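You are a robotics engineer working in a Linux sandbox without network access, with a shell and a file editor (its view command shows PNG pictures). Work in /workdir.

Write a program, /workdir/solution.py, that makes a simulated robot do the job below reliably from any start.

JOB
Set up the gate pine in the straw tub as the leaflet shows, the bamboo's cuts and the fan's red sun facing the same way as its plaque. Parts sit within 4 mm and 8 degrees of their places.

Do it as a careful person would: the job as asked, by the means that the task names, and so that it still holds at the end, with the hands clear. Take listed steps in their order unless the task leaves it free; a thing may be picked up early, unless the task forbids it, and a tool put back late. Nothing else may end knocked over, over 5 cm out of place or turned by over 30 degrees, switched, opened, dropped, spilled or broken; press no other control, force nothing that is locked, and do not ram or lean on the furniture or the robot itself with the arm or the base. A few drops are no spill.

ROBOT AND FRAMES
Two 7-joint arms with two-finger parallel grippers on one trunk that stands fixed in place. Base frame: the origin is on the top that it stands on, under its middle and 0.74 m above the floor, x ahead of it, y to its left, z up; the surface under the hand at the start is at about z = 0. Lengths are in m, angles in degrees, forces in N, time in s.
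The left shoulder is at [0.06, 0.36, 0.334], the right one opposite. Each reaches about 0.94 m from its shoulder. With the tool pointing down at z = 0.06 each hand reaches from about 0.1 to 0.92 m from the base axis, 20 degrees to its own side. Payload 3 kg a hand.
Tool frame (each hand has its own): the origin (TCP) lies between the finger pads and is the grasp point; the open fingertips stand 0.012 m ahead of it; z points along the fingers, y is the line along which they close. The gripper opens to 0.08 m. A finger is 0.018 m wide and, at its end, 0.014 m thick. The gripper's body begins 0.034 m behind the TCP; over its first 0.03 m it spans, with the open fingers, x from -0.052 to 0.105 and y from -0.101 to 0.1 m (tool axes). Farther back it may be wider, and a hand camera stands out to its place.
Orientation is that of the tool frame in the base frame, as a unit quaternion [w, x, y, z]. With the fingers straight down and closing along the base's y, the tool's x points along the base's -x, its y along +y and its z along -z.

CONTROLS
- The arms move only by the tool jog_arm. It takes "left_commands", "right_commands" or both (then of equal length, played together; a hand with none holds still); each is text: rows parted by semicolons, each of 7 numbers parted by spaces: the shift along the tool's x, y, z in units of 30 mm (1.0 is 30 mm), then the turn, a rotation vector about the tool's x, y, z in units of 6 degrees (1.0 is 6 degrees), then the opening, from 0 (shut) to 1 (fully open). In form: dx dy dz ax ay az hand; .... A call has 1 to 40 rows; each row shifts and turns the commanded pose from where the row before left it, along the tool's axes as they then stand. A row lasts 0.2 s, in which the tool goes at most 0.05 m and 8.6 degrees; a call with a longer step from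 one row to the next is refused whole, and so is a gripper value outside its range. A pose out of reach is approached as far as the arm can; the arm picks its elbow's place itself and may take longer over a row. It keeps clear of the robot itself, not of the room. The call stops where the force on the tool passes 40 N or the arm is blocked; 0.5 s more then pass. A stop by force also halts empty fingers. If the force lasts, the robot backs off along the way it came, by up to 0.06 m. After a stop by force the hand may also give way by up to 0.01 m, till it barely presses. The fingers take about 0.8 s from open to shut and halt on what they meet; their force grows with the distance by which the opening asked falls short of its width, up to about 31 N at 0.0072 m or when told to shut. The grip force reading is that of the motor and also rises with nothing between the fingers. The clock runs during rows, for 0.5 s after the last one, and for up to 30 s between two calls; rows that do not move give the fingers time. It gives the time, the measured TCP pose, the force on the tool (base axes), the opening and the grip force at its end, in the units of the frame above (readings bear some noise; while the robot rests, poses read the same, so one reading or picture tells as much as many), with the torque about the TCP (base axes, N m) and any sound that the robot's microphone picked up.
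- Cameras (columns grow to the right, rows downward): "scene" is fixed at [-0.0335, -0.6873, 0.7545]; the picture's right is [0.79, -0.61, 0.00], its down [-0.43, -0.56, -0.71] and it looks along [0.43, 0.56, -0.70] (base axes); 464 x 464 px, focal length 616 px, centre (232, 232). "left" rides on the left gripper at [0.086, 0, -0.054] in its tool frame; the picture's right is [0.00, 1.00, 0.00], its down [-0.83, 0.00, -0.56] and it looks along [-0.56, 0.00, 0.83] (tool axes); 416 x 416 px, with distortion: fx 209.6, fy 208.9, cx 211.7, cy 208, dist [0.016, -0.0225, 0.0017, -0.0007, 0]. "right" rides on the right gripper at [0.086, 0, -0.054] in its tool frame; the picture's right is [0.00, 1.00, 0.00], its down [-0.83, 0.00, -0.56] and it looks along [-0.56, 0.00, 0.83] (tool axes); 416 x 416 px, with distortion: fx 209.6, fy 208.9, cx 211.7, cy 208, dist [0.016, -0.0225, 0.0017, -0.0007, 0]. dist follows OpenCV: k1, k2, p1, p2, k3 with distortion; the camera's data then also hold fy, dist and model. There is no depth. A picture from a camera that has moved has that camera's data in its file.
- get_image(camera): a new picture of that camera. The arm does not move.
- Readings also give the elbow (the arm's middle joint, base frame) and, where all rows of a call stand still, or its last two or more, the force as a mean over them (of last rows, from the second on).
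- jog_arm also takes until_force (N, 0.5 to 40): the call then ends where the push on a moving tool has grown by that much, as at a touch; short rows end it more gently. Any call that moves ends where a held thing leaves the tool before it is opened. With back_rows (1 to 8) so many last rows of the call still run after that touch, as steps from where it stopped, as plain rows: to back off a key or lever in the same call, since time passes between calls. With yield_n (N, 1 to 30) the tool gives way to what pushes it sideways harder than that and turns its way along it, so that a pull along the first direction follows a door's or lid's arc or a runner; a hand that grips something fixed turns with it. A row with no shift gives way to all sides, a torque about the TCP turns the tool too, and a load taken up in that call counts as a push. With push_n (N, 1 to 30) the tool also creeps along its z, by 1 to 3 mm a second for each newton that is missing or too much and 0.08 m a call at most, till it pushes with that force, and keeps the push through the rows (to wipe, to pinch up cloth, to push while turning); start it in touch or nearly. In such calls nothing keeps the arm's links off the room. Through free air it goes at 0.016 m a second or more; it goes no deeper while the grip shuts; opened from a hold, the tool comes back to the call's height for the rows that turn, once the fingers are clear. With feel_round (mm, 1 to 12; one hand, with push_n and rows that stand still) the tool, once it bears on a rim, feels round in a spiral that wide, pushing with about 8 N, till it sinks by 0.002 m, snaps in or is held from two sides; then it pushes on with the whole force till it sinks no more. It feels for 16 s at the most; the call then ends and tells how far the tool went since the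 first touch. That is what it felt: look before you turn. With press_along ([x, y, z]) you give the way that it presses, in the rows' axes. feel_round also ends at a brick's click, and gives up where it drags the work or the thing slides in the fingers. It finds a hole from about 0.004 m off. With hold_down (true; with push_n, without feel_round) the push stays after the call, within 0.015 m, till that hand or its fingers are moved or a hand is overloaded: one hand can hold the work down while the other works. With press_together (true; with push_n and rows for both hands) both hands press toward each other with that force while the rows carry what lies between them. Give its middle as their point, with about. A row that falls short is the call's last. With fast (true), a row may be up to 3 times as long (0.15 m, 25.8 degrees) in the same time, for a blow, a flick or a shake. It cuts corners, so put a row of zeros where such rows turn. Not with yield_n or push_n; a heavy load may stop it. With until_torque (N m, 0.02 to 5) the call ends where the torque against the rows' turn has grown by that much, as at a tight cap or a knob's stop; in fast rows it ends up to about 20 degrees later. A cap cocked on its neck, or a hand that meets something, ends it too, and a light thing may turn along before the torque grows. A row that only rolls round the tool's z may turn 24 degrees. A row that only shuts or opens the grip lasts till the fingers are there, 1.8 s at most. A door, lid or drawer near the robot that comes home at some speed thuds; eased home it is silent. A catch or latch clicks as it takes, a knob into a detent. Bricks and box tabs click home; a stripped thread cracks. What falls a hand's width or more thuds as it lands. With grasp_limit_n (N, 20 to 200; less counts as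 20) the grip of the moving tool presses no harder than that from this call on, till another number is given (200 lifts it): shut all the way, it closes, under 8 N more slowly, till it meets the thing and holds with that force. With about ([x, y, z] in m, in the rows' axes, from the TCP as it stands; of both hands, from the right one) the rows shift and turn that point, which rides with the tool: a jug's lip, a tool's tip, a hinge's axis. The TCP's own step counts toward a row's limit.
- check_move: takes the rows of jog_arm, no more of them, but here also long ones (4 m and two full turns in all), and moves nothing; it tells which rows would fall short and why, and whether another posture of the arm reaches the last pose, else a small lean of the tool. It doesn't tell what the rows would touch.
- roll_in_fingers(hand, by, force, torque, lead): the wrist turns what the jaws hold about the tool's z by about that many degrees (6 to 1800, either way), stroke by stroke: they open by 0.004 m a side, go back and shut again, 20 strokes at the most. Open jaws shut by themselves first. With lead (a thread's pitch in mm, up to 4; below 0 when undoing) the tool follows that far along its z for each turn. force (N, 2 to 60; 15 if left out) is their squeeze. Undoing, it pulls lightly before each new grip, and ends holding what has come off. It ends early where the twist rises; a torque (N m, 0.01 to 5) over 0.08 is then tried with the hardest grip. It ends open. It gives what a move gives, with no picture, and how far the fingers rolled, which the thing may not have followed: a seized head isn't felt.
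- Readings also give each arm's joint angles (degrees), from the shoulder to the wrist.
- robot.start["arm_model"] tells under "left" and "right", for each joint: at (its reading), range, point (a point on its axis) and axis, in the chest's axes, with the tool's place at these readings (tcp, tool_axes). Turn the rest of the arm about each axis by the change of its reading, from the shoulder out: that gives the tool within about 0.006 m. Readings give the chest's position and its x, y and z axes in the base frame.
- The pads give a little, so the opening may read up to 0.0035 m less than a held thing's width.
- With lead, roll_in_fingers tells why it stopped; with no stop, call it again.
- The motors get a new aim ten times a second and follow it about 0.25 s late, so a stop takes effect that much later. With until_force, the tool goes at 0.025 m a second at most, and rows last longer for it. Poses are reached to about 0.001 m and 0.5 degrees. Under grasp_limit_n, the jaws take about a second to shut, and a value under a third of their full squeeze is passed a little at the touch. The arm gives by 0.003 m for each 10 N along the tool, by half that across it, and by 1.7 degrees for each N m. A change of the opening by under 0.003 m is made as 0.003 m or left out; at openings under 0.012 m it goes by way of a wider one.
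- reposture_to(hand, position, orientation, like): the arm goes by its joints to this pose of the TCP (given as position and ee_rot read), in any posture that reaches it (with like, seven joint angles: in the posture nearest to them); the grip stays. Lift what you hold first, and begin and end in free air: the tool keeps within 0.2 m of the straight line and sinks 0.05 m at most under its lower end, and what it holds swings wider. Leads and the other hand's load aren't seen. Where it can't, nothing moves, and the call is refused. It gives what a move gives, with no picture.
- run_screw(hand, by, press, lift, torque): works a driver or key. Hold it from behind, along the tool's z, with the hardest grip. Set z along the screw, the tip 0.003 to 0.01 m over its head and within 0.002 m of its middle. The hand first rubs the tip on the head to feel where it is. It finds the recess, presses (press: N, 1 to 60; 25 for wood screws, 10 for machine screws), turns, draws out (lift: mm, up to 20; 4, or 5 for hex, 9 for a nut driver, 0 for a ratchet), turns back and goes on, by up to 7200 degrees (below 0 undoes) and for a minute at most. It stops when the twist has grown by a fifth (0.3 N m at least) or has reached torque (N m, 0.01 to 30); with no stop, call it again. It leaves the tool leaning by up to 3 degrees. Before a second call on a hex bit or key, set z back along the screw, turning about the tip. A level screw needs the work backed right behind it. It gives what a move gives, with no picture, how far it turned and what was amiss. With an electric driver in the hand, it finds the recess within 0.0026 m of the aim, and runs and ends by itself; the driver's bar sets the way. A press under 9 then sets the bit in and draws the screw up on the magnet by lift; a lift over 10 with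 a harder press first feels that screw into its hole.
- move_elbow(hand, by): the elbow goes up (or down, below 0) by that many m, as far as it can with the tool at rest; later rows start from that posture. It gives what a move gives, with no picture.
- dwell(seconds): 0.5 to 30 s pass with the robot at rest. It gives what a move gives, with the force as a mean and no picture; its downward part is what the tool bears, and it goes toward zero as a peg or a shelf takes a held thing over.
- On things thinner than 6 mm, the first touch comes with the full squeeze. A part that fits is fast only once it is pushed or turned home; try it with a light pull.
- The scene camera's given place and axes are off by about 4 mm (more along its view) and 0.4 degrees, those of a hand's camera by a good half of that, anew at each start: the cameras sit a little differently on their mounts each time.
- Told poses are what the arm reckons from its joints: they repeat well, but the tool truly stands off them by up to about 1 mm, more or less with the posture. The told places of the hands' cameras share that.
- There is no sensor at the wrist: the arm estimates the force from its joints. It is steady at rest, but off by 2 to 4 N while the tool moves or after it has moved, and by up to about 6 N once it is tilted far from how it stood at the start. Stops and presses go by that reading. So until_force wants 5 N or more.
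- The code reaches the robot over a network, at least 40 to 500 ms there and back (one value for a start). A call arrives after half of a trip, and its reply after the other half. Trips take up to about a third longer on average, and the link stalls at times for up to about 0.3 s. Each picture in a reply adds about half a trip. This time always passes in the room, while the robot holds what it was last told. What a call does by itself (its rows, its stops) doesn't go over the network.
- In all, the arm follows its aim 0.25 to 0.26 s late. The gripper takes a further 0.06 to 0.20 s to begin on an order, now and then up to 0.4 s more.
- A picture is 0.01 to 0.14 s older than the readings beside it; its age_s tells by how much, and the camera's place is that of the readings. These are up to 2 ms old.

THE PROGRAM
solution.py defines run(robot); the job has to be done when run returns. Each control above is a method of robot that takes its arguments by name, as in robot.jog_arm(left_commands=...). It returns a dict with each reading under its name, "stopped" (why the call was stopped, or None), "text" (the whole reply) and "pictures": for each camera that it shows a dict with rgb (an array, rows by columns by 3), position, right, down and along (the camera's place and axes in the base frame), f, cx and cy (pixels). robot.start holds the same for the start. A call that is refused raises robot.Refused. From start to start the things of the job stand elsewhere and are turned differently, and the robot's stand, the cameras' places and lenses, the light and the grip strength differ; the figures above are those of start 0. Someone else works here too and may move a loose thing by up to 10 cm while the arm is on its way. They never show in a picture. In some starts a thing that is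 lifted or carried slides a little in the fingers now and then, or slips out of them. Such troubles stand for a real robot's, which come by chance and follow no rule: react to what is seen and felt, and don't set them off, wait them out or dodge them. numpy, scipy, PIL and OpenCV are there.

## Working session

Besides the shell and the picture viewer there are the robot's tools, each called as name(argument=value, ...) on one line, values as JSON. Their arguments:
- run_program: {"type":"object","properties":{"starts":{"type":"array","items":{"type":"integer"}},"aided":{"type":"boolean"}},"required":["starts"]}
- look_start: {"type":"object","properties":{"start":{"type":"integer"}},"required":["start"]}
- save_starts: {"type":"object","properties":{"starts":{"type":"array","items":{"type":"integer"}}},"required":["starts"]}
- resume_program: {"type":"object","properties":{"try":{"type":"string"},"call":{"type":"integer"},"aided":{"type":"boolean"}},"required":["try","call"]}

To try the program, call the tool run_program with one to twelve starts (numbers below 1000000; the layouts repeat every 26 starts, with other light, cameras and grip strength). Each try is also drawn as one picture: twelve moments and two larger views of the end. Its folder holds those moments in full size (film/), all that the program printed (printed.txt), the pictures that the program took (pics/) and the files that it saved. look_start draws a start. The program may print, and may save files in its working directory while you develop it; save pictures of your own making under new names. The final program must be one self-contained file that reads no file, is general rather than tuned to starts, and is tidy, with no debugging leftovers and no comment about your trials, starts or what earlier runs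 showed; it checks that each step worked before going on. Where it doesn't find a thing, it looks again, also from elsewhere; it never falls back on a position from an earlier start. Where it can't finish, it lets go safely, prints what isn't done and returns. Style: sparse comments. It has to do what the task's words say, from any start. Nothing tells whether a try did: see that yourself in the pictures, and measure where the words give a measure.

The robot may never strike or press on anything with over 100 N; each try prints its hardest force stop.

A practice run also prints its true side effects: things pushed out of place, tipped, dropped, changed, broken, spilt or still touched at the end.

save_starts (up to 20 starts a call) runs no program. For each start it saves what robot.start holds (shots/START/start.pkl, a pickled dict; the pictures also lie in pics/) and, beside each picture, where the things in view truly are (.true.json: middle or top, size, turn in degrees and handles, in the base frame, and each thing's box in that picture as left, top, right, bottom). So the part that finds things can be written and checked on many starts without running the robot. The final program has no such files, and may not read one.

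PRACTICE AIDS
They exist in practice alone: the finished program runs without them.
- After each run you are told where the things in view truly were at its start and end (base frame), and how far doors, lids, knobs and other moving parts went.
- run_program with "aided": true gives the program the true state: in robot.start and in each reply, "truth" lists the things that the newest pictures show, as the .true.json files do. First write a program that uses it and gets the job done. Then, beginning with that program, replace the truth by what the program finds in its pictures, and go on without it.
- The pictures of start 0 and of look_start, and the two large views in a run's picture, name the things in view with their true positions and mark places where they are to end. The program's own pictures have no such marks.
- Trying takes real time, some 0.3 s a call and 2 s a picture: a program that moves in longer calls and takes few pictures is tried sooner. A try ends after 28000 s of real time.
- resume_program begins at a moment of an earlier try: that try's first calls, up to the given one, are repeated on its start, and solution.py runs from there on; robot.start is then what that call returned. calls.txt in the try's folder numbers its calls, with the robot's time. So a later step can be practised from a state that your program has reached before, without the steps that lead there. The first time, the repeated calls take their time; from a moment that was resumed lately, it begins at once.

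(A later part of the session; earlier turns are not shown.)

```bash
cd /workdir; cat src/d_vision.py
```

```text
# ---------------------------------------------------------------- how the things look

# Ranges of hue, saturation and brightness, and how well plain black passes for the colour.
COLOURS = {"red": ((-6, 9), (0.5, 2), (0, 300), 0.3),
           "clay": ((9, 18), (0.48, 0.75), (15, 200), 0),
           "bark": ((16, 27), (0.3, 0.65), (0, 160), 0.5),
           "wood": ((24, 33), (0.24, 0.58), (20, 300), 0),
           "straw": ((34, 46), (0.4, 0.8), (25, 300), 0),
           "cream": ((35, 62), (0.09, 0.37), (85, 300), 0),
           "bamboo": ((58, 98), (0.28, 0.7), (0, 300), 0.3),
           "leaf": ((98, 128), (0.26, 0.7), (0, 300), 0.4),
           "purple": ((-80, -22), (0.26, 0.8), (0, 300), 0.5),
           "paper": ((-180, 180), (-1, 0.09), (165, 300), 0),
           "grey": ((-180, 180), (-1, 0.13), (25, 300), 0)}

# Bits of outline. Each lies off its centre by the radii, square to its tangent and to the line of sight,
# and counts only where that direction has a share of more than "least" along "face".
Marks = namedtuple("Marks", "colour centre tangent radii face least width sharp")


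def marks(colour, centre, tangent, radii=0.0, face=0.0, least=-1.0, width=0.012, sharp=1.0):
    n = len(centre)
    vectors = [np.broadcast_to(v, (n, 3)) for v in (centre, unit(tangent), np.add(radii, 1e-6), face)]
    return Marks(np.full(n, colour), *vectors, *(np.broadcast_to(v, n) for v in (least, width, sharp)))


def joined(*groups):
    return Marks(*map(np.concatenate, zip(*groups)))


def both_ways(some):
    return joined(some, some._replace(tangent=-some.tangent))


def along(points):
    return np.roll(points, -1, 0) - np.roll(points, 1, 0)


def tube(colour, radius, low, high, step, **more):
    centres = np.linspace(low, high, int((high - low) / step) + 1)[:, None] * Z
    return both_ways(marks(colour, centres, Z, radius, width=radius, **more))


def blob(colour, height, radius, half, sharp=0.25):
    k = np.arange(30)
    ways = rot(2, 2.4 * k) @ rot(1, np.arccos(1 - (k + 0.5) / 15)) @ Z
    return marks(colour, 0 * ways + height * Z, ways, [radius, radius, half], sharp=sharp)


def rim(colour, points, up, tangents=None, **more):
    """The border of a flat face, which lies to the left of the points."""
    tangents = along(points) if tangents is None else tangents
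    return marks(colour, points, tangents, face=unit(np.cross(tangents, up)), least=0.22, **more)


def ridge(colour, points, one, other, **more):
    """The edge between two faces with these normals, while the one shows and the other is hidden."""
    face = unit(one + other)
    return marks(colour, points, np.cross(one, other), face=face, least=(face * one).sum(-1), **more)


def polygon(corners, step):
    """Points on the sides, and the sides' directions."""
    corners = np.array(corners, float)
    points, tangents = [], []
    for a, b in zip(corners, np.roll(corners, -1, 0)):
        n = int(length(b - a) / step) + 1
        points += list(a + (np.arange(n)[:, None] + 0.5) / n * (b - a))
        tangents += [unit(b - a)] * n
    return np.array(points), np.array(tangents)


def rectangle(x0, x1, y0, y1, step):
    return polygon([(x0, y0, 0), (x1, y0, 0), (x1, y1, 0), (x0, y1, 0)], step)


def stem_marks(colour, top):
    return joined(tube(colour, STEM_RADIUS, 0.007, top - 0.003, 0.005),
                  both_ways(ridge(colour, circle(0.003, n=8), circle(1, n=8), -Z, width=0.004)))


def pole_marks(whole):
    outward, slope = circle(1, n=28), CUT_HEIGHT / POLE_RADIUS / 2
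    cut = POLE_RADIUS * outward + (whole - CUT_HEIGHT / 2 + slope * POLE_RADIUS * outward[:, 1:2]) * Z
    up = unit(np.array([0, -slope, 1]))
    sides = tube("bamboo", POLE_RADIUS, 0.008, whole - 0.012, 0.009, face=Y)
    return joined(sides._replace(least=1 - 2 * (whole - sides.centre[:, 2]) / CUT_HEIGHT),
                  both_ways(ridge("bamboo", circle(POLE_RADIUS - 0.0015, n=16), circle(1, n=16), -Z)),
                  rim("cream", cut, up, width=0.002), ridge("bamboo", cut, outward, up, width=0.005))


def fan_marks():
    arc = rot(1, np.linspace(43, -43, 5) * DEG) @ (0.044 * Z) + 0.081 * Z
    points, tangents = polygon([(0.004, 0, 0.085), *arc, (-0.004, 0, 0.085)], 0.007)
    outward = np.cross(tangents, -Y)
    sun = circle(0.0095, n=24) @ rot(0, 90 * DEG).T + [0, -BLADE / 2, 0.11]
    faces = rim("red", sun, -Y, width=0.005), rim("straw", sun * [-0.6, -1, 1], Y, width=0.003, sharp=0.0)
    edges = [ridge("straw", (points + side * BLADE / 2)[:-2], outward[:-2], side, width=0.003) for side in (Y, -Y)]
    return joined(stem_marks("red", FAN_STEM), *faces, both_ways(joined(*edges)))


def tub_marks():
    holes = [hole + circle(BIG_HOLE, n=16) if name in POLES else hole + circle(SMALL_HOLE, n=12)
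             for name, hole in HOLES.items() if name != "ring"]
    return joined(rim("cream", circle(0.089, TUB_TOP, 30), Z, sharp=0.1),
                  *(rim("cream", hole[::-1], Z, width=0.005) for hole in holes))


def block_marks(solid):
    x, y, z = solid.half
    points, tangents = rectangle(-x, x, -y, y, 0.025)
    outward = np.cross(tangents, Z)
    return joined(both_ways(ridge("wood", points + 2 * z * Z, outward, Z)), ridge("wood", points, outward, -Z, sharp=0.5))


def marks_of(kind):
    if kind in POLES:
        return pole_marks(POLES[kind])
    if kind in SPRIGS:
        stem, whole, radius = SPRIGS[kind]
        head = blob(token_of(kind)[0], (stem + whole) / 2, radius - 0.0005, (whole - stem) / 2)
        return joined(stem_marks("bamboo" if kind == "cabbage" else "bark", stem), head)
    if kind == "ring":
        rope = circle(RING_RADIUS, n=32)
        return both_ways(marks("straw", rope, along(rope), ROPE_RADIUS, width=0.004))
    if kind == "leaflet":
        points, tangents = rectangle(-0.21, 0.21, 0, 0.297, 0.025)
        R = axes(LEAFLET_FACE)
        return rim("paper", apply(LEAFLET_FACE, points), R[:, 2], tangents @ R.T, width=0.007)
    if kind == "corner":
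        points, tangents = rectangle(-0.7, 0, -1.2, 0, 0.03)
        keep = (points[:, :2] == 0).any(1)
        return rim("grey", points[keep], Z, tangents[keep], width=0.03)
    if kind == "pot":
        return joined(rim("clay", circle(0.08, 0.14, 24), Z), ridge("clay", circle(0.052, 0, 16), circle(1, n=16), -Z))
    if kind == "twine":
        return joined(*(blob("leaf", z, 0.036, 0.022) for z in (0.022, 0.052)))
    return fan_marks() if kind == "fan" else tub_marks() if kind == "tub" else block_marks(solids_of(kind)[0])


def token_of(kind):
    """A point of the thing that shows a telling colour from all sides."""
    if kind in POLES:
        return "bamboo", POLES[kind] / 2 * Z
    if kind in SPRIGS:
        return {"pine": "leaf", "berry": "red", "cabbage": "leaf purple"}[kind], sum(SPRIGS[kind][:2]) / 2 * Z
    colour, point = {"ring": ("straw", RING_RADIUS * X), "fan": ("straw", 0.105 * Z), "tub": ("cream", TUB_TOP * Z),
                     "leaflet": ("paper", (0, -0.04, 0.1)), "corner": ("grey", (-0.05, -0.05, 0)),
                     "pot": ("clay", 0.07 * Z), "twine": ("leaf", 0.036 * Z)}.get(kind, ("wood", 0.04 * Z))
    return colour, np.array(point)


# ---------------------------------------------------------------- pictures

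def band(value, span, soft):
    return np.clip(np.minimum(value - span[0], span[1] - value) / soft + 1, 0, 1)


def sample(image, u, v):
    u, v = (np.ascontiguousarray(c, np.float32).reshape(len(c), -1) for c in (u, v))
    return cv2.remap(image, u, v, cv2.INTER_LINEAR, borderMode=cv2.BORDER_REPLICATE)


def grey_gain(rgb):
    """Gains for the three colours that make the table grey."""
    smooth = cv2.blur(rgb[:len(rgb) * 2 // 3].astype(np.float32), (5, 5)).reshape(-1, 3) + 4
    smooth = smooth[(smooth[:, 1] > 50) & (smooth[:, 1] < 200)]
    casts, cast = np.log(smooth / smooth[:, 1:2]), np.zeros(3)
    for reach in (0.35, 0.2, 0.1, 0.06, 0.04):
        apart = length(casts - cast)
        cast = casts[apart <= max(reach, apart.min())].mean(0)
    return np.exp(-cast)


class Shot:
    """A picture from a hand's camera, and what of the robot was in the way."""

    def __init__(self, picture, arm, robot_solids, things):
        self.arm, self.things, self.drift = arm, things, np.eye(4)
        self.told = pose(picture["position"], np.c_[picture["right"], picture["down"], picture["along"]])
        self.f = picture["f"]
        self.lens = np.array([[self.f, 0, picture["cx"]], [0, picture.get("fy", self.f), picture["cy"]], [0, 0, 1]])
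        self.size = picture["rgb"].shape[1::-1]
        maps = cv2.initUndistortRectifyMap(self.lens, np.array(picture.get("dist", [0.0] * 5)), None, self.lens,
                                           self.size, cv2.CV_32FC1)
        rgb = cv2.remap(picture["rgb"].astype(np.float32), *maps, cv2.INTER_CUBIC, borderMode=cv2.BORDER_REPLICATE)
        rgb = np.clip(rgb, 0, 255)
        self.rgb = cv2.GaussianBlur((rgb * arm.gain ** (1 - (rgb / 255) ** 4)).astype(np.float32), (0, 0), 0.6)
        u, v = np.meshgrid(*(np.arange(0.5, n, 2) for n in self.size))
        self.rays = unit(np.stack([u, v, np.ones_like(u)], -1) @ np.linalg.inv(self.lens).T).astype(np.float32)
        self.shades, self.depths = {}, {}
        apart = [s for s in robot_solids if distance(self.eye, [s], 0.02) > 0.005]
        self.robot_depth = self.depth = self.depth_of(apart)
        self.robot_depth[[0, -1]] = self.robot_depth[:, [0, -1]] = 0

    @property
    def camera(self):
        return self.told @ self.arm.eye @ self.drift

    @property
    def eye(self):
        return place(self.camera)

    def shade(self, colours):
        """For each pixel, how well it passes for one of the colours."""
        if colours not in self.shades:
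            r, g, b = cv2.split(self.rgb)
            across, up, bright = r - (g + b) / 2, 0.866 * (g - b), self.rgb.max(-1)
            hue, chroma = np.arctan2(up, across) / DEG, np.hypot(across, up)
            fits = []
            for hues, saturations, brightness, black in map(COLOURS.get, colours.split()):
                fits += [band(hue, hues, 4 + 90 / (chroma + 2)) * band(chroma / (bright + 10), saturations, 0.07)
                         * band(bright, brightness, 25), black * band(bright, (-1, 9), 9)]
            self.shades[colours] = np.max(fits, axis=0).astype(np.float32)
        return self.shades[colours]

    def depth_of(self, solids):
        """At half the resolution, the distance to the first of the solids."""
        rays = self.rays.reshape(-1, 3)
        out = np.full(len(rays), 9, np.float32)
        for s in solids:
            local = (inverse(s.pose) @ self.camera).astype(np.float32)
            eye, far, reach = place(local), length(place(local)), length(s.half) + 0.003
            live = np.flatnonzero(rays @ (-eye @ axes(local)) > (np.sqrt(far ** 2 - reach ** 2) if far > reach else -9))
            ways, t = axes(local) @ rays[live].T, np.full(len(live), max(far - reach, 0.005), np.float32)
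            last = np.full(len(live), 9.0)
            for _ in range(30):
                d = solid_distance(s, eye[:, None] + ways * t)
                hit = d < 0.001
                out[live[hit]] = np.minimum(out[live[hit]], (t + d)[hit])
                on = ~hit & (d < last)
                live, ways, t, last = live[on], ways[:, on], (t + d)[on], d[on]
                if not len(live):
                    break
        return out.reshape(self.rays.shape[:2])

    def look_for(self, thing, alone=False):
        """Notes what hides the thing. Alone, it is also taken as hidden wherever a thing of its colour stands."""
        self.depth = self.robot_depth
        for other in self.things:
            if other is thing or other.lost or other.kind == "corner":
                continue
            if other not in self.depths or abs(self.depths[other][0] - other.pose).max() > 0.002:
                self.depths[other] = other.pose, self.depth_of(other.solids())
            depth = self.depths[other][1]
            alike = alone and thing.colour.startswith(other.colour)
            self.depth = np.minimum(self.depth, np.where(depth < 9, 0, depth) if alike else depth)

    def pixels(self, seen):
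        """Column and row of points in the camera's frame."""
        z = np.maximum(seen[..., 2], 1e-3)
        return self.lens[0, 0] * seen[..., 0] / z + self.lens[0, 2], self.lens[1, 1] * seen[..., 1] / z + self.lens[1, 2]

    def shows(self, seen):
        u, v = (np.clip(c / 2, 0, n - 1).astype(int) for c, n in zip(self.pixels(seen), self.depth.shape[::-1]))
        return (length(seen) < self.depth[v, u] + 0.002) & (seen[..., 2] > 0.02)

    def shades_at(self, colours, seen):
        """Shades at points that are given along the second axis for these colours."""
        u, v = self.pixels(seen)
        out = np.zeros(u.shape, np.float32)
        for name in np.unique(colours):
            some = colours == name
            out[:, some] = sample(self.shade(name), u[:, some], v[:, some])
        return out

    def outline(self, some, poses):
        """In the camera's frame: the marks' points and outward directions, and which of them can be seen."""
        T = (inverse(self.camera) @ poses).astype(np.float32)
        centre, tangent, radii, face = (v.astype(np.float32) for v in some[1:5])
        outward = unit(np.cross(centre - place(inverse(T)).astype(np.float32)[..., None, :], tangent))
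        points = apply(T, centre + radii * unit(radii * outward))
        valid = ((outward * face).sum(-1) > some.least) & self.shows(points)
        return points, outward @ flip(axes(T)), valid


# ---------------------------------------------------------------- fitting

def agreement(some, poses, shots, blur):
    """For each pose, the sum of how well the marks lie on a border of their colour, and how many were in sight."""
    total, count = 0.0, 0.0
    spread = 0.3 + 0.7 * (np.arange(len(some.least)) * 0.618 % 1)
    for shot in shots:
        points, outward, valid = shot.outline(some, poses)
        step = np.maximum(blur * spread, 1.6 * points[..., 2] / shot.f).astype(np.float32)
        inside = shot.shades_at(some.colour, points - np.minimum(step, some.width)[..., None] * outward)
        outside = shot.shades_at(some.colour, points + step[..., None] * outward)
        total = total + (valid * inside * (1 - 0.7 * outside)).sum(-1)
        count = count + valid.sum(-1)
    return total, count


def nudged(poses, pivots, change):
    """The poses shifted, and turned about the pivots, in their own axes."""
    return poses @ pose(pivots + change[..., :3], to_matrix(change[..., 3:])) @ pose(-pivots)


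def scores(thing, poses, shots, blur):
    total, count = agreement(thing.marks, poses, shots, blur)
    return total - 0.3 * count


def anneal(thing, shots, poses, spread, bonus=lambda poses: 0.0):
    """Breeds from the poses that agree best, in ever finer steps from the spread down; the best pose and its score."""
    size = max(length(np.ptp(thing.marks.centre, axis=0)), 0.05)
    turns = np.array([1.5, 1.5, 6 if thing.kind in POLES or thing.kind == "fan" else 2.5]) / size
    for shot in shots:
        shot.look_for(thing, alone=True)
    for k, step in enumerate(np.geomspace(spread, 0.0012, 13)):
        score = scores(thing, poses, shots, 0.002 + step) + bonus(poses)
        order = np.argsort(-score)[:20]
        best = poses[order[0]], score[order[0]]
        change = RNG.normal(size=(220, 6)) * np.r_[1, 1, 1, turns] * step * thing.freedom
        change *= (RNG.random((220, 6)) < 0.5) * np.exp(RNG.normal(-0.3, 0.7, (220, 1)))
        poses = np.vstack([poses[order], nudged(poses[RNG.choice(order, 220)], RNG.choice(thing.marks.centre, 220), change)])
        if k % 3 == 2:
            swings = nudged(best[0], thing.token, RNG.normal(size=(400, 6)) * [0.001, 0.001, 0.001, 0.4, 0.4, 0])
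            poses = np.vstack([poses, swings if thing.round else best[0] @ spin(np.arange(4, 360, 4) * DEG)])
    return best


def find_edges(thing, shot, reach):
    """The likeliest edge within so many pixels of each mark: the marks' centres and radii, the normals of the planes
    through the camera and the edges, and weights."""
    shot.look_for(thing)
    points, outward, valid = shot.outline(thing.marks, thing.pose)
    some, points, outward = Marks(*(v[valid] for v in thing.marks)), points[valid], outward[valid]
    if not valid.any():
        return points, np.zeros(0), points, np.zeros(0)
    offsets = np.arange(-reach - 2, reach + 2.1, 0.5)
    pixel = length(points) / shot.f
    line = points + offsets[:, None, None] * pixel[:, None] * outward
    tone, shade = sample(shot.rgb, *shot.pixels(line)), shot.shades_at(some.colour, line)
    slope = length(tone[4:] - tone[:-4])
    before, here, after = slope[1:-3], slope[2:-2], slope[3:-1]
    merit = (here >= before) * (here >= after) * here / (here + 14 + 0.15 * tone[4:-4].mean(-1))
    merit *= (0.1 + np.maximum(shade[:-8], shade[1:-7])) * (1 - 0.6 * shade[8:])
    best = (merit * np.exp(-(offsets[4:-4, None] / reach) ** 2 / 2)).argmax(0), np.arange(len(points))
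    bend = np.maximum(2 * here[best] - before[best] - after[best], 1e-6)
    offset = offsets[4:-4][best[0]] + np.clip((after[best] - before[best]) / bend / 4, -0.25, 0.25)
    sight = unit(points + (offset * pixel)[:, None] * outward)
    planes = unit(outward - (outward * sight).sum(-1, keepdims=True) * sight)
    radii = ((points - apply(inverse(shot.camera) @ thing.pose, some.centre)) * outward).sum(-1)
    return some.centre, radii, planes, some.sharp * merit[best]


def adjust(things, shots, reaches=(5, 3, 2), arms=()):
    """Puts the things' outlines on their edges. Each shot may have drifted a little, and the cameras of the given arms
    may sit differently on their hands. Gives the covariance of each thing's pose, in its own axes."""
    priors = [np.repeat([0.005, 0.08], 3) * thing.freedom + 1e-7 for thing in things]
    priors += [np.repeat([0.0005, 0.0015], 3)] * len(shots) + [np.repeat([0.003, 0.005], 3)] * len(arms)
    block = {key: slice(6 * k, 6 * k + 6) for k, key in enumerate([*things, *shots, *arms])}
    prior = np.concatenate(priors)
    for reach in reaches:
        rows, offs, weights = [], [], []
        for thing, shot in itertools.product(things, shots):
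            centres, radii, planes, weight = find_edges(thing, shot, reach)
            T = inverse(shot.camera) @ thing.pose
            seen, turned = apply(T, centres), planes @ axes(T)
            row = np.zeros((len(seen), len(prior)))
            row[:, block[thing]] = np.c_[turned, np.cross(centres, turned)]
            for key in {shot, shot.arm} & set(block):
                row[:, block[key]] = -np.c_[planes, np.cross(seen, planes)]
            scale = shot.f / length(seen)
            rows.append(scale[:, None] * row)
            offs.append(scale * ((seen * planes).sum(-1) + radii))
            weights.append(weight)
        J, offs, weights = map(np.concatenate, (rows, offs, weights))
        past = np.zeros(len(prior))
        for key, T in [(shot, shot.drift) for shot in shots] + [(arm, arm.eye) for arm in arms]:
            past[block[key]] = np.r_[place(T), to_vector(axes(T))]
        x = np.zeros(len(prior))
        for _ in range(8):
            w = 3 * weights / (1 + ((offs + J @ x) / (0.6 * reach)) ** 2) ** 2
            doubt = np.linalg.inv(J.T @ (w[:, None] * J) + np.diag(prior ** -2.0))
            x = -doubt @ (J.T @ (w * offs) + past / prior ** 2)
        for keys, name in ((things, "pose"), (shots, "drift"), (arms, "eye")):
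            for key in keys:
                setattr(key, name, nudged(getattr(key, name), 0 * Z, x[block[key]]))
    return [doubt[block[thing], block[thing]] for thing in things]


def quality(thing, shots, where=None, if_hidden=0.0):
    """From 0 to 1: how well the thing shows where it is taken to be, or at the given pose."""
    for shot in shots:
        shot.look_for(thing)
    total, count = agreement(thing.marks, (thing.pose if where is None else where)[None], shots, 0.005)
    return (total[0] + 6 * if_hidden) / (count[0] + 6)


def token_places(thing, shots, count):
    """The places over the table from which the thing's telling colour shows best."""
    heights = np.arange(0.006, 0.14, 0.012) if thing.loose else [thing.token[2]]
    grid = np.stack(np.meshgrid(np.arange(-0.14, 0.86, 0.007), np.arange(-0.85, 0.92, 0.007), heights), -1)
    grid = grid.reshape(len(grid), -1, 3).astype(np.float32)
    votes = 0.0
    for shot in shots:
        shot.look_for(thing, alone=True)
        seen = apply(inverse(shot.camera).astype(np.float32), grid)
        shade = cv2.GaussianBlur(shot.shade(thing.colour), (0, 0), 1.2 if thing.loose else 7)
        votes = votes + shot.shows(seen) * (sample(shade, *shot.pixels(seen)) - 0.35)
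    votes, grid = votes.ravel(), grid.reshape(-1, 3)
    votes, grid = votes[votes > 0.15], grid[votes > 0.15]
    out = []
    while len(votes) and len(out) < count:
        out.append(grid[votes.argmax()])
        far = length(grid - out[-1]) > (0.05 if thing.loose else 0.1)
        votes, grid = votes[far], grid[far]
    return out


def seek(thing, shots, solids):
    """The best pose and score of the thing anywhere on the table, turned any way and clear of the solids."""
    balls = balls_of(thing.shape)[::2]

    def resting(poses):
        if not thing.loose:
            return np.zeros(len(poses))
        low = (apply(poses, balls[:, :3])[..., 2] - balls[:, 3]).min(-1)
        sunk = -np.minimum(low, gap(poses, balls, solids))
        return -2000 * np.maximum(sunk - 0.004, 0) - 300 * np.maximum(low - 0.08, 0) - 100 * np.maximum(low - 0.004, 0)

    best, n = (None, 0.0), 4000
    for point in token_places(thing, shots, 5 if thing.loose else 3):
        R = rot(2, RNG.uniform(-np.pi, np.pi, n))
        scatter = RNG.normal(size=(n, 3)) * [1, 1, 0] * (0.1 if thing.kind == "leaflet" else 0.04)
        if thing.loose:
            level = (thing.kind != "ring") * np.pi / 2 + RNG.normal(0, 0.1, n)
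            R = R @ rot(0, np.where(RNG.random(n) < 0.3, level, np.arccos(RNG.uniform(-1, 1, n)))) @ rot(2, RNG.uniform(0, 7, n))
            scatter = RNG.normal(size=(n, 3)) * ([0.02, 0.02, 0.004] if thing.kind in POLES else 0.004)
        seeds = pose(point + scatter, R) @ pose(-thing.token)
        seeds = seeds[np.argsort(-resting(seeds).clip(max=-2), kind="stable")[:1200]]
        best = max(best, anneal(thing, shots, seeds, 0.006 if thing.loose else 0.015, resting), key=lambda b: b[1])
    return best


def seek_standing(thing, shots, feet):
    """The best pose and score of the thing upright on one of the points."""
    def firm(poses):
        off = length(place(poses)[:, None] - feet).min(1)
        return -(off / 0.003) ** 2 - (angle_between(poses[:, :3, 2], Z) / (3 * DEG)) ** 2

    return anneal(thing, shots, (pose(feet[:, None]) @ spin(np.arange(0, 360, 15) * DEG)).reshape(-1, 4, 4), 0.003, firm)


def seek_slid(thing, shot, n=2500):
    """The best pose of the thing if it was pushed over the table."""
    points = thing.marks.centre[::9]
    heights, middle = apply(thing.pose, points)[:, 2], apply(thing.pose, points).mean(0)
    slides = pose(middle + RNG.uniform(-0.11, 0.11, (n, 3)) * [1, 1, 0], rot(2, RNG.normal(0, 0.2, n))) @ pose(-middle)
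    return anneal(thing, [shot], slides @ thing.pose, 0.008,
                  lambda poses: -2000 * abs(apply(poses, points)[..., 2] - heights).max(-1))[0]


def departure(thing, poses, start):
    """How far the thing's outline gets from where it is at the start pose."""
    if thing.kind == "ring":
        return length(place(poses) - place(start)) + RING_RADIUS * length(poses[..., :3, 2] - start[:3, 2])
    points = thing.marks.centre[::7] * ([0, 0, 1] if thing.round else 1)
    return length(apply(poses, points) - apply(start, points)).max(-1)


def refit(thing, shots, seeds=np.zeros((0, 4, 4))):
    """Looks for the thing near where it is taken to be, and near the seeds."""
    start = thing.pose
    change = RNG.normal(size=(300, 6)) * np.repeat([0.003, 0.04], 3) * thing.freedom
    seeds = np.vstack([start[None], nudged(start, thing.token, change), seeds])
    thing.pose = anneal(thing, shots, seeds, 0.004,
                        lambda poses: -1.5 * np.log(1 + (departure(thing, poses, start) / 0.004) ** 2))[0]


def slips(part, tool, n=1500):
    """Poses that a held part may have taken between the fingers."""
    change = RNG.normal(size=(n, 6)) * [0.009, 0.002, 0.009, 0.3, 0.45, 0.3] * (RNG.random((n, 6)) < 0.45)
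    poses = nudged(tool, 0 * Z, change) @ inverse(tool) @ part.pose
    return poses @ pose(RNG.normal(0, 0.012, (n, 1)) * (RNG.random((n, 1)) < 0.3) * Z)
```

```bash
cd /workdir; cat src/e_cell.py src/e_look.py
```

```text
# ---------------------------------------------------------------- moving

class Cell:
    """The robot, what it knows of the table, and safe moves among those things."""

    def __init__(self, robot):
        self.robot = robot
        self.left, self.right = self.arms = [Arm(name, robot.start) for name in ("left", "right")]
        self.things = [Thing(kind) for kind in KINDS]
        self.tub = self.the("tub")
        scene = robot.start["pictures"]["scene"]["position"]
        self.fixed = [TABLE, rod(scene - 0.03 * Z, scene + 0.08 * Z, 0.05)] + POST
        self.body = POST + self.left.base + self.right.base
        self.unseen = UNSEEN

    def the(self, kind):
        return next(thing for thing in self.things if thing.kind == kind)

    def other(self, arm):
        return self.right if arm is self.left else self.left

    def holder(self, part):
        return next((arm for arm in self.arms if arm.held is part), None)

    def surroundings(self, skip=()):
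        return self.fixed + self.unseen + [s for thing in self.things if thing not in skip for s in thing.solids()]

    def obstacles(self, arm, skip=(), partner=None):
        """All that the arm must keep clear of, the table first, with the other arm as it stands or in a given posture."""
        other = self.other(arm)
        body = other.solids() + other.reserved if partner is None else other.solids(partner, OPEN)
        return self.surroundings([*skip, arm.held]) + other.base + body

    def carried(self, arm):
        """The balls of the hand and of what it holds."""
        held = moved(inverse(arm.grip), arm.held.shape) if arm.held else []
        return balls_of(hand_solids(arm.width) + held)

    def note(self, reply):
        for arm in self.arms:
            arm.read(reply)
            if arm.held:
                arm.held.pose = arm.tool @ inverse(arm.grip)
        for arm in self.arms:
            if arm.held and arm.width < EMPTY:
                part, arm.held = arm.held, None
                balls = balls_of(part.solids())
                part.pose, part.lost = shifted(part.pose, -(balls[:, 2] - balls[:, 3]).min() * Z), True
                raise Trouble(f"the {part.kind} slipped out of the {arm.name} hand")
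        return reply["stopped"]

    def play(self, arm, rows, **options):
        text = ";".join(" ".join(f"{v:.4f}" for v in [*row, arm.opening]) for row in rows)
        try:
            return self.note(self.robot.jog_arm(**{arm.name + "_commands": text}, **options))
        except self.robot.Refused as refusal:
            raise Trouble(f"the {arm.name} arm refused a move: {refusal}")

    def jog(self, arm, tools, step=0.015, turn=4 * DEG, **options):
        """Straight moves through the tool poses; gives the reason if the arm was stopped."""
        rows, last = [], arm.tool
        for goal in tools:
            for T in between(last, goal, step, turn):
                D = inverse(last) @ T
                rows.append([*place(D) / 0.03, *to_vector(axes(D)) / (6 * DEG)])
                last = T
        for k in range(0, len(rows), 40):
            stopped = self.play(arm, rows[k:k + 40], **options)
            if stopped:
                return stopped
        return None

    def glide(self, arm, tools, **options):
        """A jog that has to get there."""
        stopped = self.jog(arm, tools, **options)
        if length(place(arm.tool) - place(tools[-1])) > 0.004:
            arm.failed.append(arm.q)
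            raise Trouble(f"the {arm.name} arm did not get through: {stopped or 'out of reach'}")

    def set_fingers(self, arm, width):
        arm.opening = float(np.clip(width / OPEN, 0, 1))
        self.play(arm, np.zeros((2, 6)))

    def hop(self, arm, q, splits=3):
        T = arm.frames(q)[7]
        x, y, z, w = Rotation.from_matrix(axes(T)).as_quat().tolist()
        try:
            reply = self.robot.reposture_to(hand=arm.name, position=place(T).tolist(),
                                            orientation=[w, x, y, z], like=(q / DEG).tolist())
        except self.robot.Refused as refusal:
            if not splits:
                raise Blocked(f"the {arm.name} arm refused a move: {refusal}")
            self.hop(arm, (arm.q + q) / 2, splits - 1)
            return self.hop(arm, q, splits - 1)
        stopped = self.note(reply)
        if stopped or length(place(arm.tool) - place(T)) > 0.01:
            raise Trouble(f"the {arm.name} arm was stopped on its way: {stopped}")

    def hops(self, arm, start, goal):
        """Splits a joint move until the tool stays near the straight line in each piece."""
        t = np.linspace(0, 1, 15)[:, None]
        p = place(arm.frames(start + t * (goal - start))[7])
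        stray, sink = length(p - (p[0] + t * (p[-1] - p[0]))).max(), min(p[0, 2], p[-1, 2]) - p[:, 2].min()
        if stray < 0.12 and sink < 0.025 and abs(goal - start).max() < 170 * DEG:
            return [goal]
        middle = (start + goal) / 2
        return self.hops(arm, start, middle) + self.hops(arm, middle, goal)

    def straight_out(self, arm, q, balls, solids):
        """A short straight move from the posture to where there is more room: its tool pose and posture."""
        T, room = arm.frames(q)[7], arm.room(q[None], balls, solids)[0]
        if room > 0.04:
            return None, q
        ways = unit(np.array([Z, -T[:3, 2], Z - T[:3, 2], 0.5 * Z + X, 0.5 * Z - X, 0.5 * Z + Y, 0.5 * Z - Y]))
        tools = shifted(T, np.arange(0.01, 0.101, 0.01)[:, None, None] * ways)
        path, good = arm.follow(np.tile(q, (len(ways), 1)), tools, each=True)
        rooms = np.where(good, arm.room(path, balls, solids), -1)
        clear = np.minimum.accumulate(rooms) > room - 0.002
        gain = np.where(clear, np.minimum(rooms, 0.042) - 0.05 * length(place(tools) - place(T)), -1)
        best = np.unravel_index(gain.argmax(), gain.shape)
        return (tools[best], path[best]) if gain[best] > room + 0.004 else (None, q)

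    def follow_path(self, arm, goal, balls, solids):
        """Whether the arm got to the posture by a clear path; it halts if it takes another posture than planned."""
        path = joint_path(arm, arm.q, goal, balls, solids)
        if path is None:
            raise Blocked(f"no clear way for the {arm.name} arm")
        corners = [q for a, b in zip([arm.q] + path, path) for q in self.hops(arm, a, b)]
        for q in corners:
            self.hop(arm, q)
            if q is not corners[-1] and joint_distance(arm.q, q) > 0.2:
                return False
        return True

    def travel(self, arm, goal):
        """To a posture: straight out of any narrow place, by the joints through free air, and straight in."""
        if joint_distance(arm.q, goal) < 0.01:
            return
        balls, solids = self.carried(arm), self.obstacles(arm)
        out = self.straight_out(arm, arm.q, balls, solids)[0]
        into, end = self.straight_out(arm, goal, balls, solids)
        if out is not None:
            self.jog(arm, [out])
        try:
            if not any(self.follow_path(arm, end, balls, solids) for _ in range(4)):
                raise Blocked(f"the {arm.name} arm keeps leaving its path")
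        except Trouble:
            arm.failed.append(goal)
            raise
        if into is not None:
            self.glide(arm, [arm.frames(goal)[7]])

    def rest(self, *arms):
        for arm in arms:
            if joint_distance(arm.q, REST) > 0.15:
                try:
                    self.travel(arm, REST)
                except Blocked:
                    self.travel(self.other(arm), REST)
                    self.travel(arm, REST)
            if not arm.held and arm.opening < 1:
                self.set_fingers(arm, OPEN)

    def nearest_posture(self, arm, tools, cost=0.0, margin=0.03, like=None):
        """Of the postures with room to spare at these tool poses, the one that is cheapest to go to, and its price."""
        solids, balls = self.obstacles(arm), self.carried(arm)
        keep = np.flatnonzero(gap(tools, balls, solids) > margin)
        q, index = arm.postures(tools[keep], (14 if len(keep) > 20 else 5) * DEG)
        price = np.broadcast_to(cost, len(tools))[keep[index]] + arm.price(q)
        price += 0.7 * joint_distance(q, arm.q if like is None else like)
        order = np.argsort(price)
        for k in range(0, min(len(order), 3000), 150):
            some = order[k:k + 150]
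            good = np.flatnonzero(arm.room(q[some], balls, solids) > margin * 0.8)
            if len(good):
                return q[some[good[0]]], price[some[good[0]]]
        return None, np.inf


# ---------------------------------------------------------------- looking

CAMERA = pose((0.086, 0, -0.054), np.c_[Y, unit(np.array([-0.827, 0, -0.562])), unit(np.array([-0.562, 0, 0.827]))])
# Views over the left half of the table: the camera's place, what it looks at, its roll.
OVERVIEW = (((0.33, 0.24, 0.48), (0.22, 0.22, 0), 180), ((0.38, 0.33, 0.5), (0.42, 0.33, 0), 0),
            ((0.4, 0.33, 0.45), (0.58, 0.45, 0), 0), ((0.45, 0.07, 0.5), (0.43, 0.05, 0), 0))
MISSING, CLEAR = 0.25, 0.36


def aimed(at, target, roll):
    """Tool poses that put the hand's camera at a place and the target above the fingers in its picture."""
    along = unit(target - at)
    level = unit(np.cross(along, X) + 1e-6 * Y)
    R = np.stack([level, np.cross(along, level), along], -1) @ rot(2, roll) @ rot(0, -10 * DEG)
    return pose(at, R) @ inverse(CAMERA)


def landmarks(thing):
    """Points of a thing that a good view shows."""
    kind = thing.kind
    if kind == "tub":
        points = np.array([hole for name, hole in HOLES.items() if name != "ring"])
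    elif kind == "ring":
        points = circle(RING_RADIUS, n=8)
    else:
        whole = POLES[kind] if kind in POLES else FAN_LENGTH if kind == "fan" else SPRIGS[kind][1]
        points = np.array([0, 0.05, 0.15, 0.3, 0.5, 0.75, 0.85, 0.97])[:, None] * whole * Z
    return apply(thing.pose, points)


def in_sight(eyes, points, solids):
    """For each eye, the share of the points that nothing hides."""
    way = eyes[:, None] - points
    reach = np.minimum(np.arange(0.012, 0.36, 0.008), length(way)[..., None] - 0.01)
    ray = points[:, None] + unit(way)[:, :, None] * reach[..., None]
    return (distance(ray, solids, 0.004).min(-1) > 0.002).mean(-1)


class Viewer(Cell):
    def view(self, arm, thing, before):
        """A posture from which the arm's camera sees the thing well, from another side than before; its price."""
        points, axis, flat = landmarks(thing), thing.pose[:3, 2], thing.kind in ("tub", "ring")
        other, others = self.other(arm), [t for t in self.things if t is not thing and not t.lost]
        buried = distance(points, [s for t in others for s in t.solids()], 0.01) < -0.002
        points = points if buried.all() else points[~buried]
        target = (points.min(0) + points.max(0)) / 2
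        reach = max(0.15, 1.7 * length(points - target).max())
        up, around, far = product((-10, 8, 24, 40, 56, 72), range(0, 360, 15), (1, 1.3, 1.7)).T
        ways = rot(2, around * DEG) @ rot(1, -up * DEG) @ X
        eyes = target + reach * far[:, None] * ways
        confusing = [s for t in others if t.colour in ("bamboo", "leaf") for s in t.solids()]
        cost = 18 - 14 * in_sight(eyes, points, self.surroundings([thing]) + other.base + other.solids())
        cost += 3 * (far - 1) + 2 * (up < 20) - 4 * in_sight(2 * target - eyes, points, confusing)
        along = abs(ways @ axis)
        cost += 10 * np.maximum(0.75 - along if flat else along - 0.7, 0)
        if (thing.kind in POLES or thing.kind == "fan") and not before:
            cost += 4 * np.maximum(0.6 + ways @ thing.pose[:3, 1], 0)
        for shot in before:
            sights = [v if flat else v - (v @ axis)[..., None] * axis for v in (ways, shot.eye - target)]
            cost += 10 / len(before) * np.maximum(0.85 - np.sin(angle_between(*sights)), 0)
            cost += 15 * np.maximum(0.5 - angle_between(ways, shot.eye - target), 0)
        cost[gap(pose(eyes), np.array([[0, 0, 0, 0.02]]), self.obstacles(arm)) < 0.03] = np.inf
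        order = np.argsort(cost)[:np.isfinite(cost).sum()]
        for some in np.split(order, [50, 130]):
            pick, roll = product(some, range(0, 360, 30)).reshape(-1, 2).T
            pick = pick.astype(int)
            tools = aimed(eyes[pick], target, roll * DEG)
            seen = apply(inverse(tools @ CAMERA), points)
            u, v = seen[..., 0] / seen[..., 2], seen[..., 1] / seen[..., 2]
            outside = ((abs(u) > 0.85) | (v < -0.85) | (v > np.where(abs(u) < 0.2, 0.6, 0.22))).mean(-1)
            q, price = self.nearest_posture(arm, tools, cost[pick] + 14 * outside)
            if q is not None:
                return q, price
        return None, np.inf

    def riders(self, base):
        """The parts that stand in, or lie on, a tub or stand."""
        if base.loose or base.pose is None:
            return []
        parts = [t for t in self.things if t.loose and not t.lost and not self.holder(t)]
        return [t for t in parts if distance(place(t.pose) - 0.012 * Z, base.solids(), 0.01) < 0]

    def shift(self, thing, to):
        for rider in self.riders(thing):
            rider.pose = to @ inverse(thing.pose) @ rider.pose
        thing.pose = to

    def review(self, shot):
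        """Follows the things that someone has pushed aside, and gives them."""
        news, fixed = [], [rider for base in self.things for rider in self.riders(base)]
        for thing in self.things:
            if thing.lost or thing.kind == "corner" or thing in fixed or self.holder(thing):
                continue
            was = quality(thing, [shot], if_hidden=1)
            if was < 0.45:
                found = seek_slid(thing, shot)
                if quality(thing, [shot], found) > max(0.5, was + 0.2) and departure(thing, found, thing.pose) > 0.008:
                    self.shift(thing, found)
                    news.append(thing)
        return news

    def snap(self, arm):
        picture = self.robot.get_image(camera=arm.name)["pictures"][arm.name]
        if arm.gain is None:
            arm.gain = grey_gain(picture["rgb"])
        shot = Shot(picture, arm, self.body + self.left.solids() + self.right.solids(), self.things)
        shot.news = self.review(shot)
        return shot

    def look_at(self, thing, arms, before):
        """One more close picture of the thing, by the arm that is better placed."""
        for _ in range(4):
            q, price, arm = min(((*self.view(arm, thing, before), arm) for arm in arms), key=lambda v: v[1])
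            if q is None:
                break
            with suppress(Blocked):
                self.travel(arm, q)
                return self.snap(arm)
        raise Blocked(f"no view of the {thing.kind}")

    def overview(self, scatter):
        """Pictures of the whole table from above."""
        shots, rolls = [], np.arange(-45, 46, 15)
        self.rest(*self.arms)
        for arm in self.arms:
            for at, target, roll in OVERVIEW if not arm.held else ():
                at, target = [at, target] * np.array([1, -arm.side, 1]) + RNG.normal(0, scatter, (2, 3)) * [[1, 1, 0.5], [2, 2, 0]]
                tools = aimed(np.tile(at, (len(rolls), 1)), target, (roll + rolls) * DEG)
                q = self.nearest_posture(arm, tools, abs(rolls) / 30)[0]
                with suppress(Blocked):
                    if q is not None:
                        self.travel(arm, q)
                        shots.append(self.snap(arm))
            self.rest(arm)
        return shots


# ---------------------------------------------------------------- finding and measuring

class Watcher(Viewer):
    def sockets(self, part):
        """The floors of the holes in which the part may stand."""
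        if part.kind in POLES:
            stand, floors = self.the("pole stand"), POLE_STAND_HOLES
        else:
            stand, floors = self.the("sprig stand"), np.r_[SPRIG_STAND_HOLES, SPRIG_STAND_HOLES * [-1, -1, 1]]
        holes = np.array([hole for name, hole in HOLES.items()
                          if name != "ring" and (name in POLES) == (part.kind in POLES)]) - HOLE_DEPTH * Z
        return [p for base, points in ((stand, floors), (self.tub, holes)) if not base.lost for p in apply(base.pose, points)]

    def find(self, thing, shots):
        if thing.kind == "corner":
            fits = [anneal(thing, shots, pose(product(np.arange(0.6, 1.0, 0.01), np.arange(0.5, 1.0, 0.01), [0])), 0.006)]
        else:
            known = [t for t in self.things if not t.lost and t.kind != "corner" and t not in self.riders(thing)]
            fits = [seek(thing, shots, [s for t in known for s in t.solids()])]
        if thing.loose and thing.kind != "ring" and self.sockets(thing):
            fits.append(seek_standing(thing, shots, np.array(self.sockets(thing))))
        was, thing.pose = thing.pose, max(fits, key=lambda fit: fit[1])[0]
        if thing.pose is not None:
            adjust([thing], shots)
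            thing.lost = quality(thing, shots) < (0.3 if thing.loose else 0.42)
        found, thing.pose = thing.pose, was
        if not thing.lost:
            upside_down = thing.kind == "ring" and found[2, 2] < 0
            self.shift(thing, found @ pose(R=rot(0, np.pi * upside_down)))

    def search(self, wanted):
        """Looks over the table, from new places each time, until the wanted things are found."""
        for scatter in (0, 0.05, 0.08, 0.08):
            if any(thing.lost for thing in wanted):
                shots = self.overview(scatter)
                for thing in self.things:
                    if thing.lost:
                        self.find(thing, shots)
        for thing in wanted:
            if thing.lost:
                raise Trouble(f"the {thing.kind} is not to be found")

    def sort_poles(self, shots):
        """Tells the poles in the stand apart by their heights."""
        stand, poles = self.the("pole stand"), [self.the(kind) for kind in POLES]
        for pole in poles:
            pole.lost = True
        adjust([stand], shots)
        fits = [[seek_standing(pole, shots, foot[None]) for foot in apply(stand.pose, POLE_STAND_HOLES)] for pole in poles]
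        order = max(itertools.permutations(range(3)), key=lambda ks: sum(row[k][1] for row, k in zip(fits, ks)))
        for pole, row, k in zip(poles, fits, order):
            pole.pose, pole.lost = row[k][0], False

    def calibrate(self):
        """Learns from the holes of the tub how the cameras sit on the hands."""
        for _ in range(4):
            self.search([self.tub])
            shots = []
            for arm in self.arms:
                own = []
                with suppress(Blocked):
                    for _ in range(3):
                        own.append(self.look_at(self.tub, [arm], own))
                shots += own
                self.rest(arm)
            refit(self.tub, shots)
            adjust([self.tub], shots, (8, 4, 2, 2), self.arms)
            fits = [quality(self.tub, [shot]) for shot in shots]
            if min(fits) > CLEAR and np.mean(fits) > 0.55 and not any(self.tub in shot.news for shot in shots[1:]):
                return
            self.tub.lost = fits[-1] < CLEAR
            for arm in self.arms:
                arm.eye = np.eye(4)

    def survey(self):
        for arm in self.arms:
            self.jog(arm, [shifted(arm.tool, [-0.03, 0, max(0.4 - arm.tool[2, 3], 0)])], step=0.04)
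        with suppress(Trouble):
            self.search([t for t in self.things if t.kind not in ("pot", "twine")])
        self.unseen = UNSEEN[1:] if self.the("corner").lost else []
        self.calibrate()
        if sum(t.kind in POLES for t in self.riders(self.the("pole stand"))) > 1:
            shots = []
            for _ in range(2):
                shots.append(self.look_at(self.the("tall pole"), self.arms, shots))
            self.sort_poles(shots)

    def chances(self, part):
        """Poses into which the part may have got."""
        holder = self.holder(part)
        along = part.pose @ pose(np.arange(-0.051 if holder else 0, 0.05, 0.003)[:, None] * Z)
        return np.vstack([along, slips(part, holder.tool)]) if holder else along

    def fit(self, part, shots):
        """Fits the part to close pictures, along with the tub if that is near; whether the result is precise."""
        refit(part, shots, self.chances(part))
        near = length((place(part.pose) - place(self.tub.pose))[:2]) < 0.12
        doubt = np.sqrt(np.diag(adjust([part, self.tub] if near else [part], shots)[0]))
        fits = sorted(quality(part, [shot]) for shot in shots)
        return fits[-2] > CLEAR and doubt[:2].max() < 0.001 and doubt[5] < 1.5 * DEG

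    def measure(self, part, arms, own=()):
        """Looks at the part from new sides until its pose is precise; whether it was there."""
        shots, start = [], part.pose
        for _ in range(5):
            shot = self.look_at(part, arms, shots)
            if part in shot.news or self.tub in shot.news:
                shots, start = [], part.pose
            shots.append(shot)
            if len(shots) > 1:
                if self.fit(part, [*shots, *own]):
                    return True
                if quality(part, shots) < MISSING:
                    part.pose = start
                    if not own:
                        break
        return quality(part, shots) > CLEAR

    def locate(self, part):
        for _ in range(3):
            self.search([self.tub, part])
            self.rest(*self.arms)
            if self.measure(part, self.arms):
                return
            part.lost = True
        raise Trouble(f"the {part.kind} does not show clearly")

    def confirm(self, arm, thing):
        """Makes sure by one picture that the thing is still where it was."""
        shot = self.snap(arm)
        if thing in shot.news or quality(thing, [shot], if_hidden=1) < MISSING:
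            thing.lost = thing is self.tub and thing not in shot.news
            raise Trouble(f"the {thing.kind} has moved")
        return shot

    def regrip(self, holder, was):
        """Takes over the measured pose of the held part; gives by how much it has changed."""
        part = holder.held
        holder.grip, holder.span = inverse(part.pose) @ holder.tool, holder.width + PADS
        return departure(part, part.pose, was)

    def gauge(self, holder):
        """Measures with both cameras how the part sits in the hand."""
        was = holder.held.pose
        self.measure(holder.held, [self.other(holder)], [self.snap(holder)])
        return self.regrip(holder, was)

    def slippage(self, holder):
        """How far the part has plainly shifted in the hand, going by one picture from each camera."""
        part, was = holder.held, holder.held.pose
        shots = [self.snap(arm) for arm in self.arms]
        refit(part, shots, self.chances(part))
        if quality(part, shots) < max(quality(part, shots, was) + 0.15, CLEAR):
            part.pose = was
        return self.regrip(holder, was)
```

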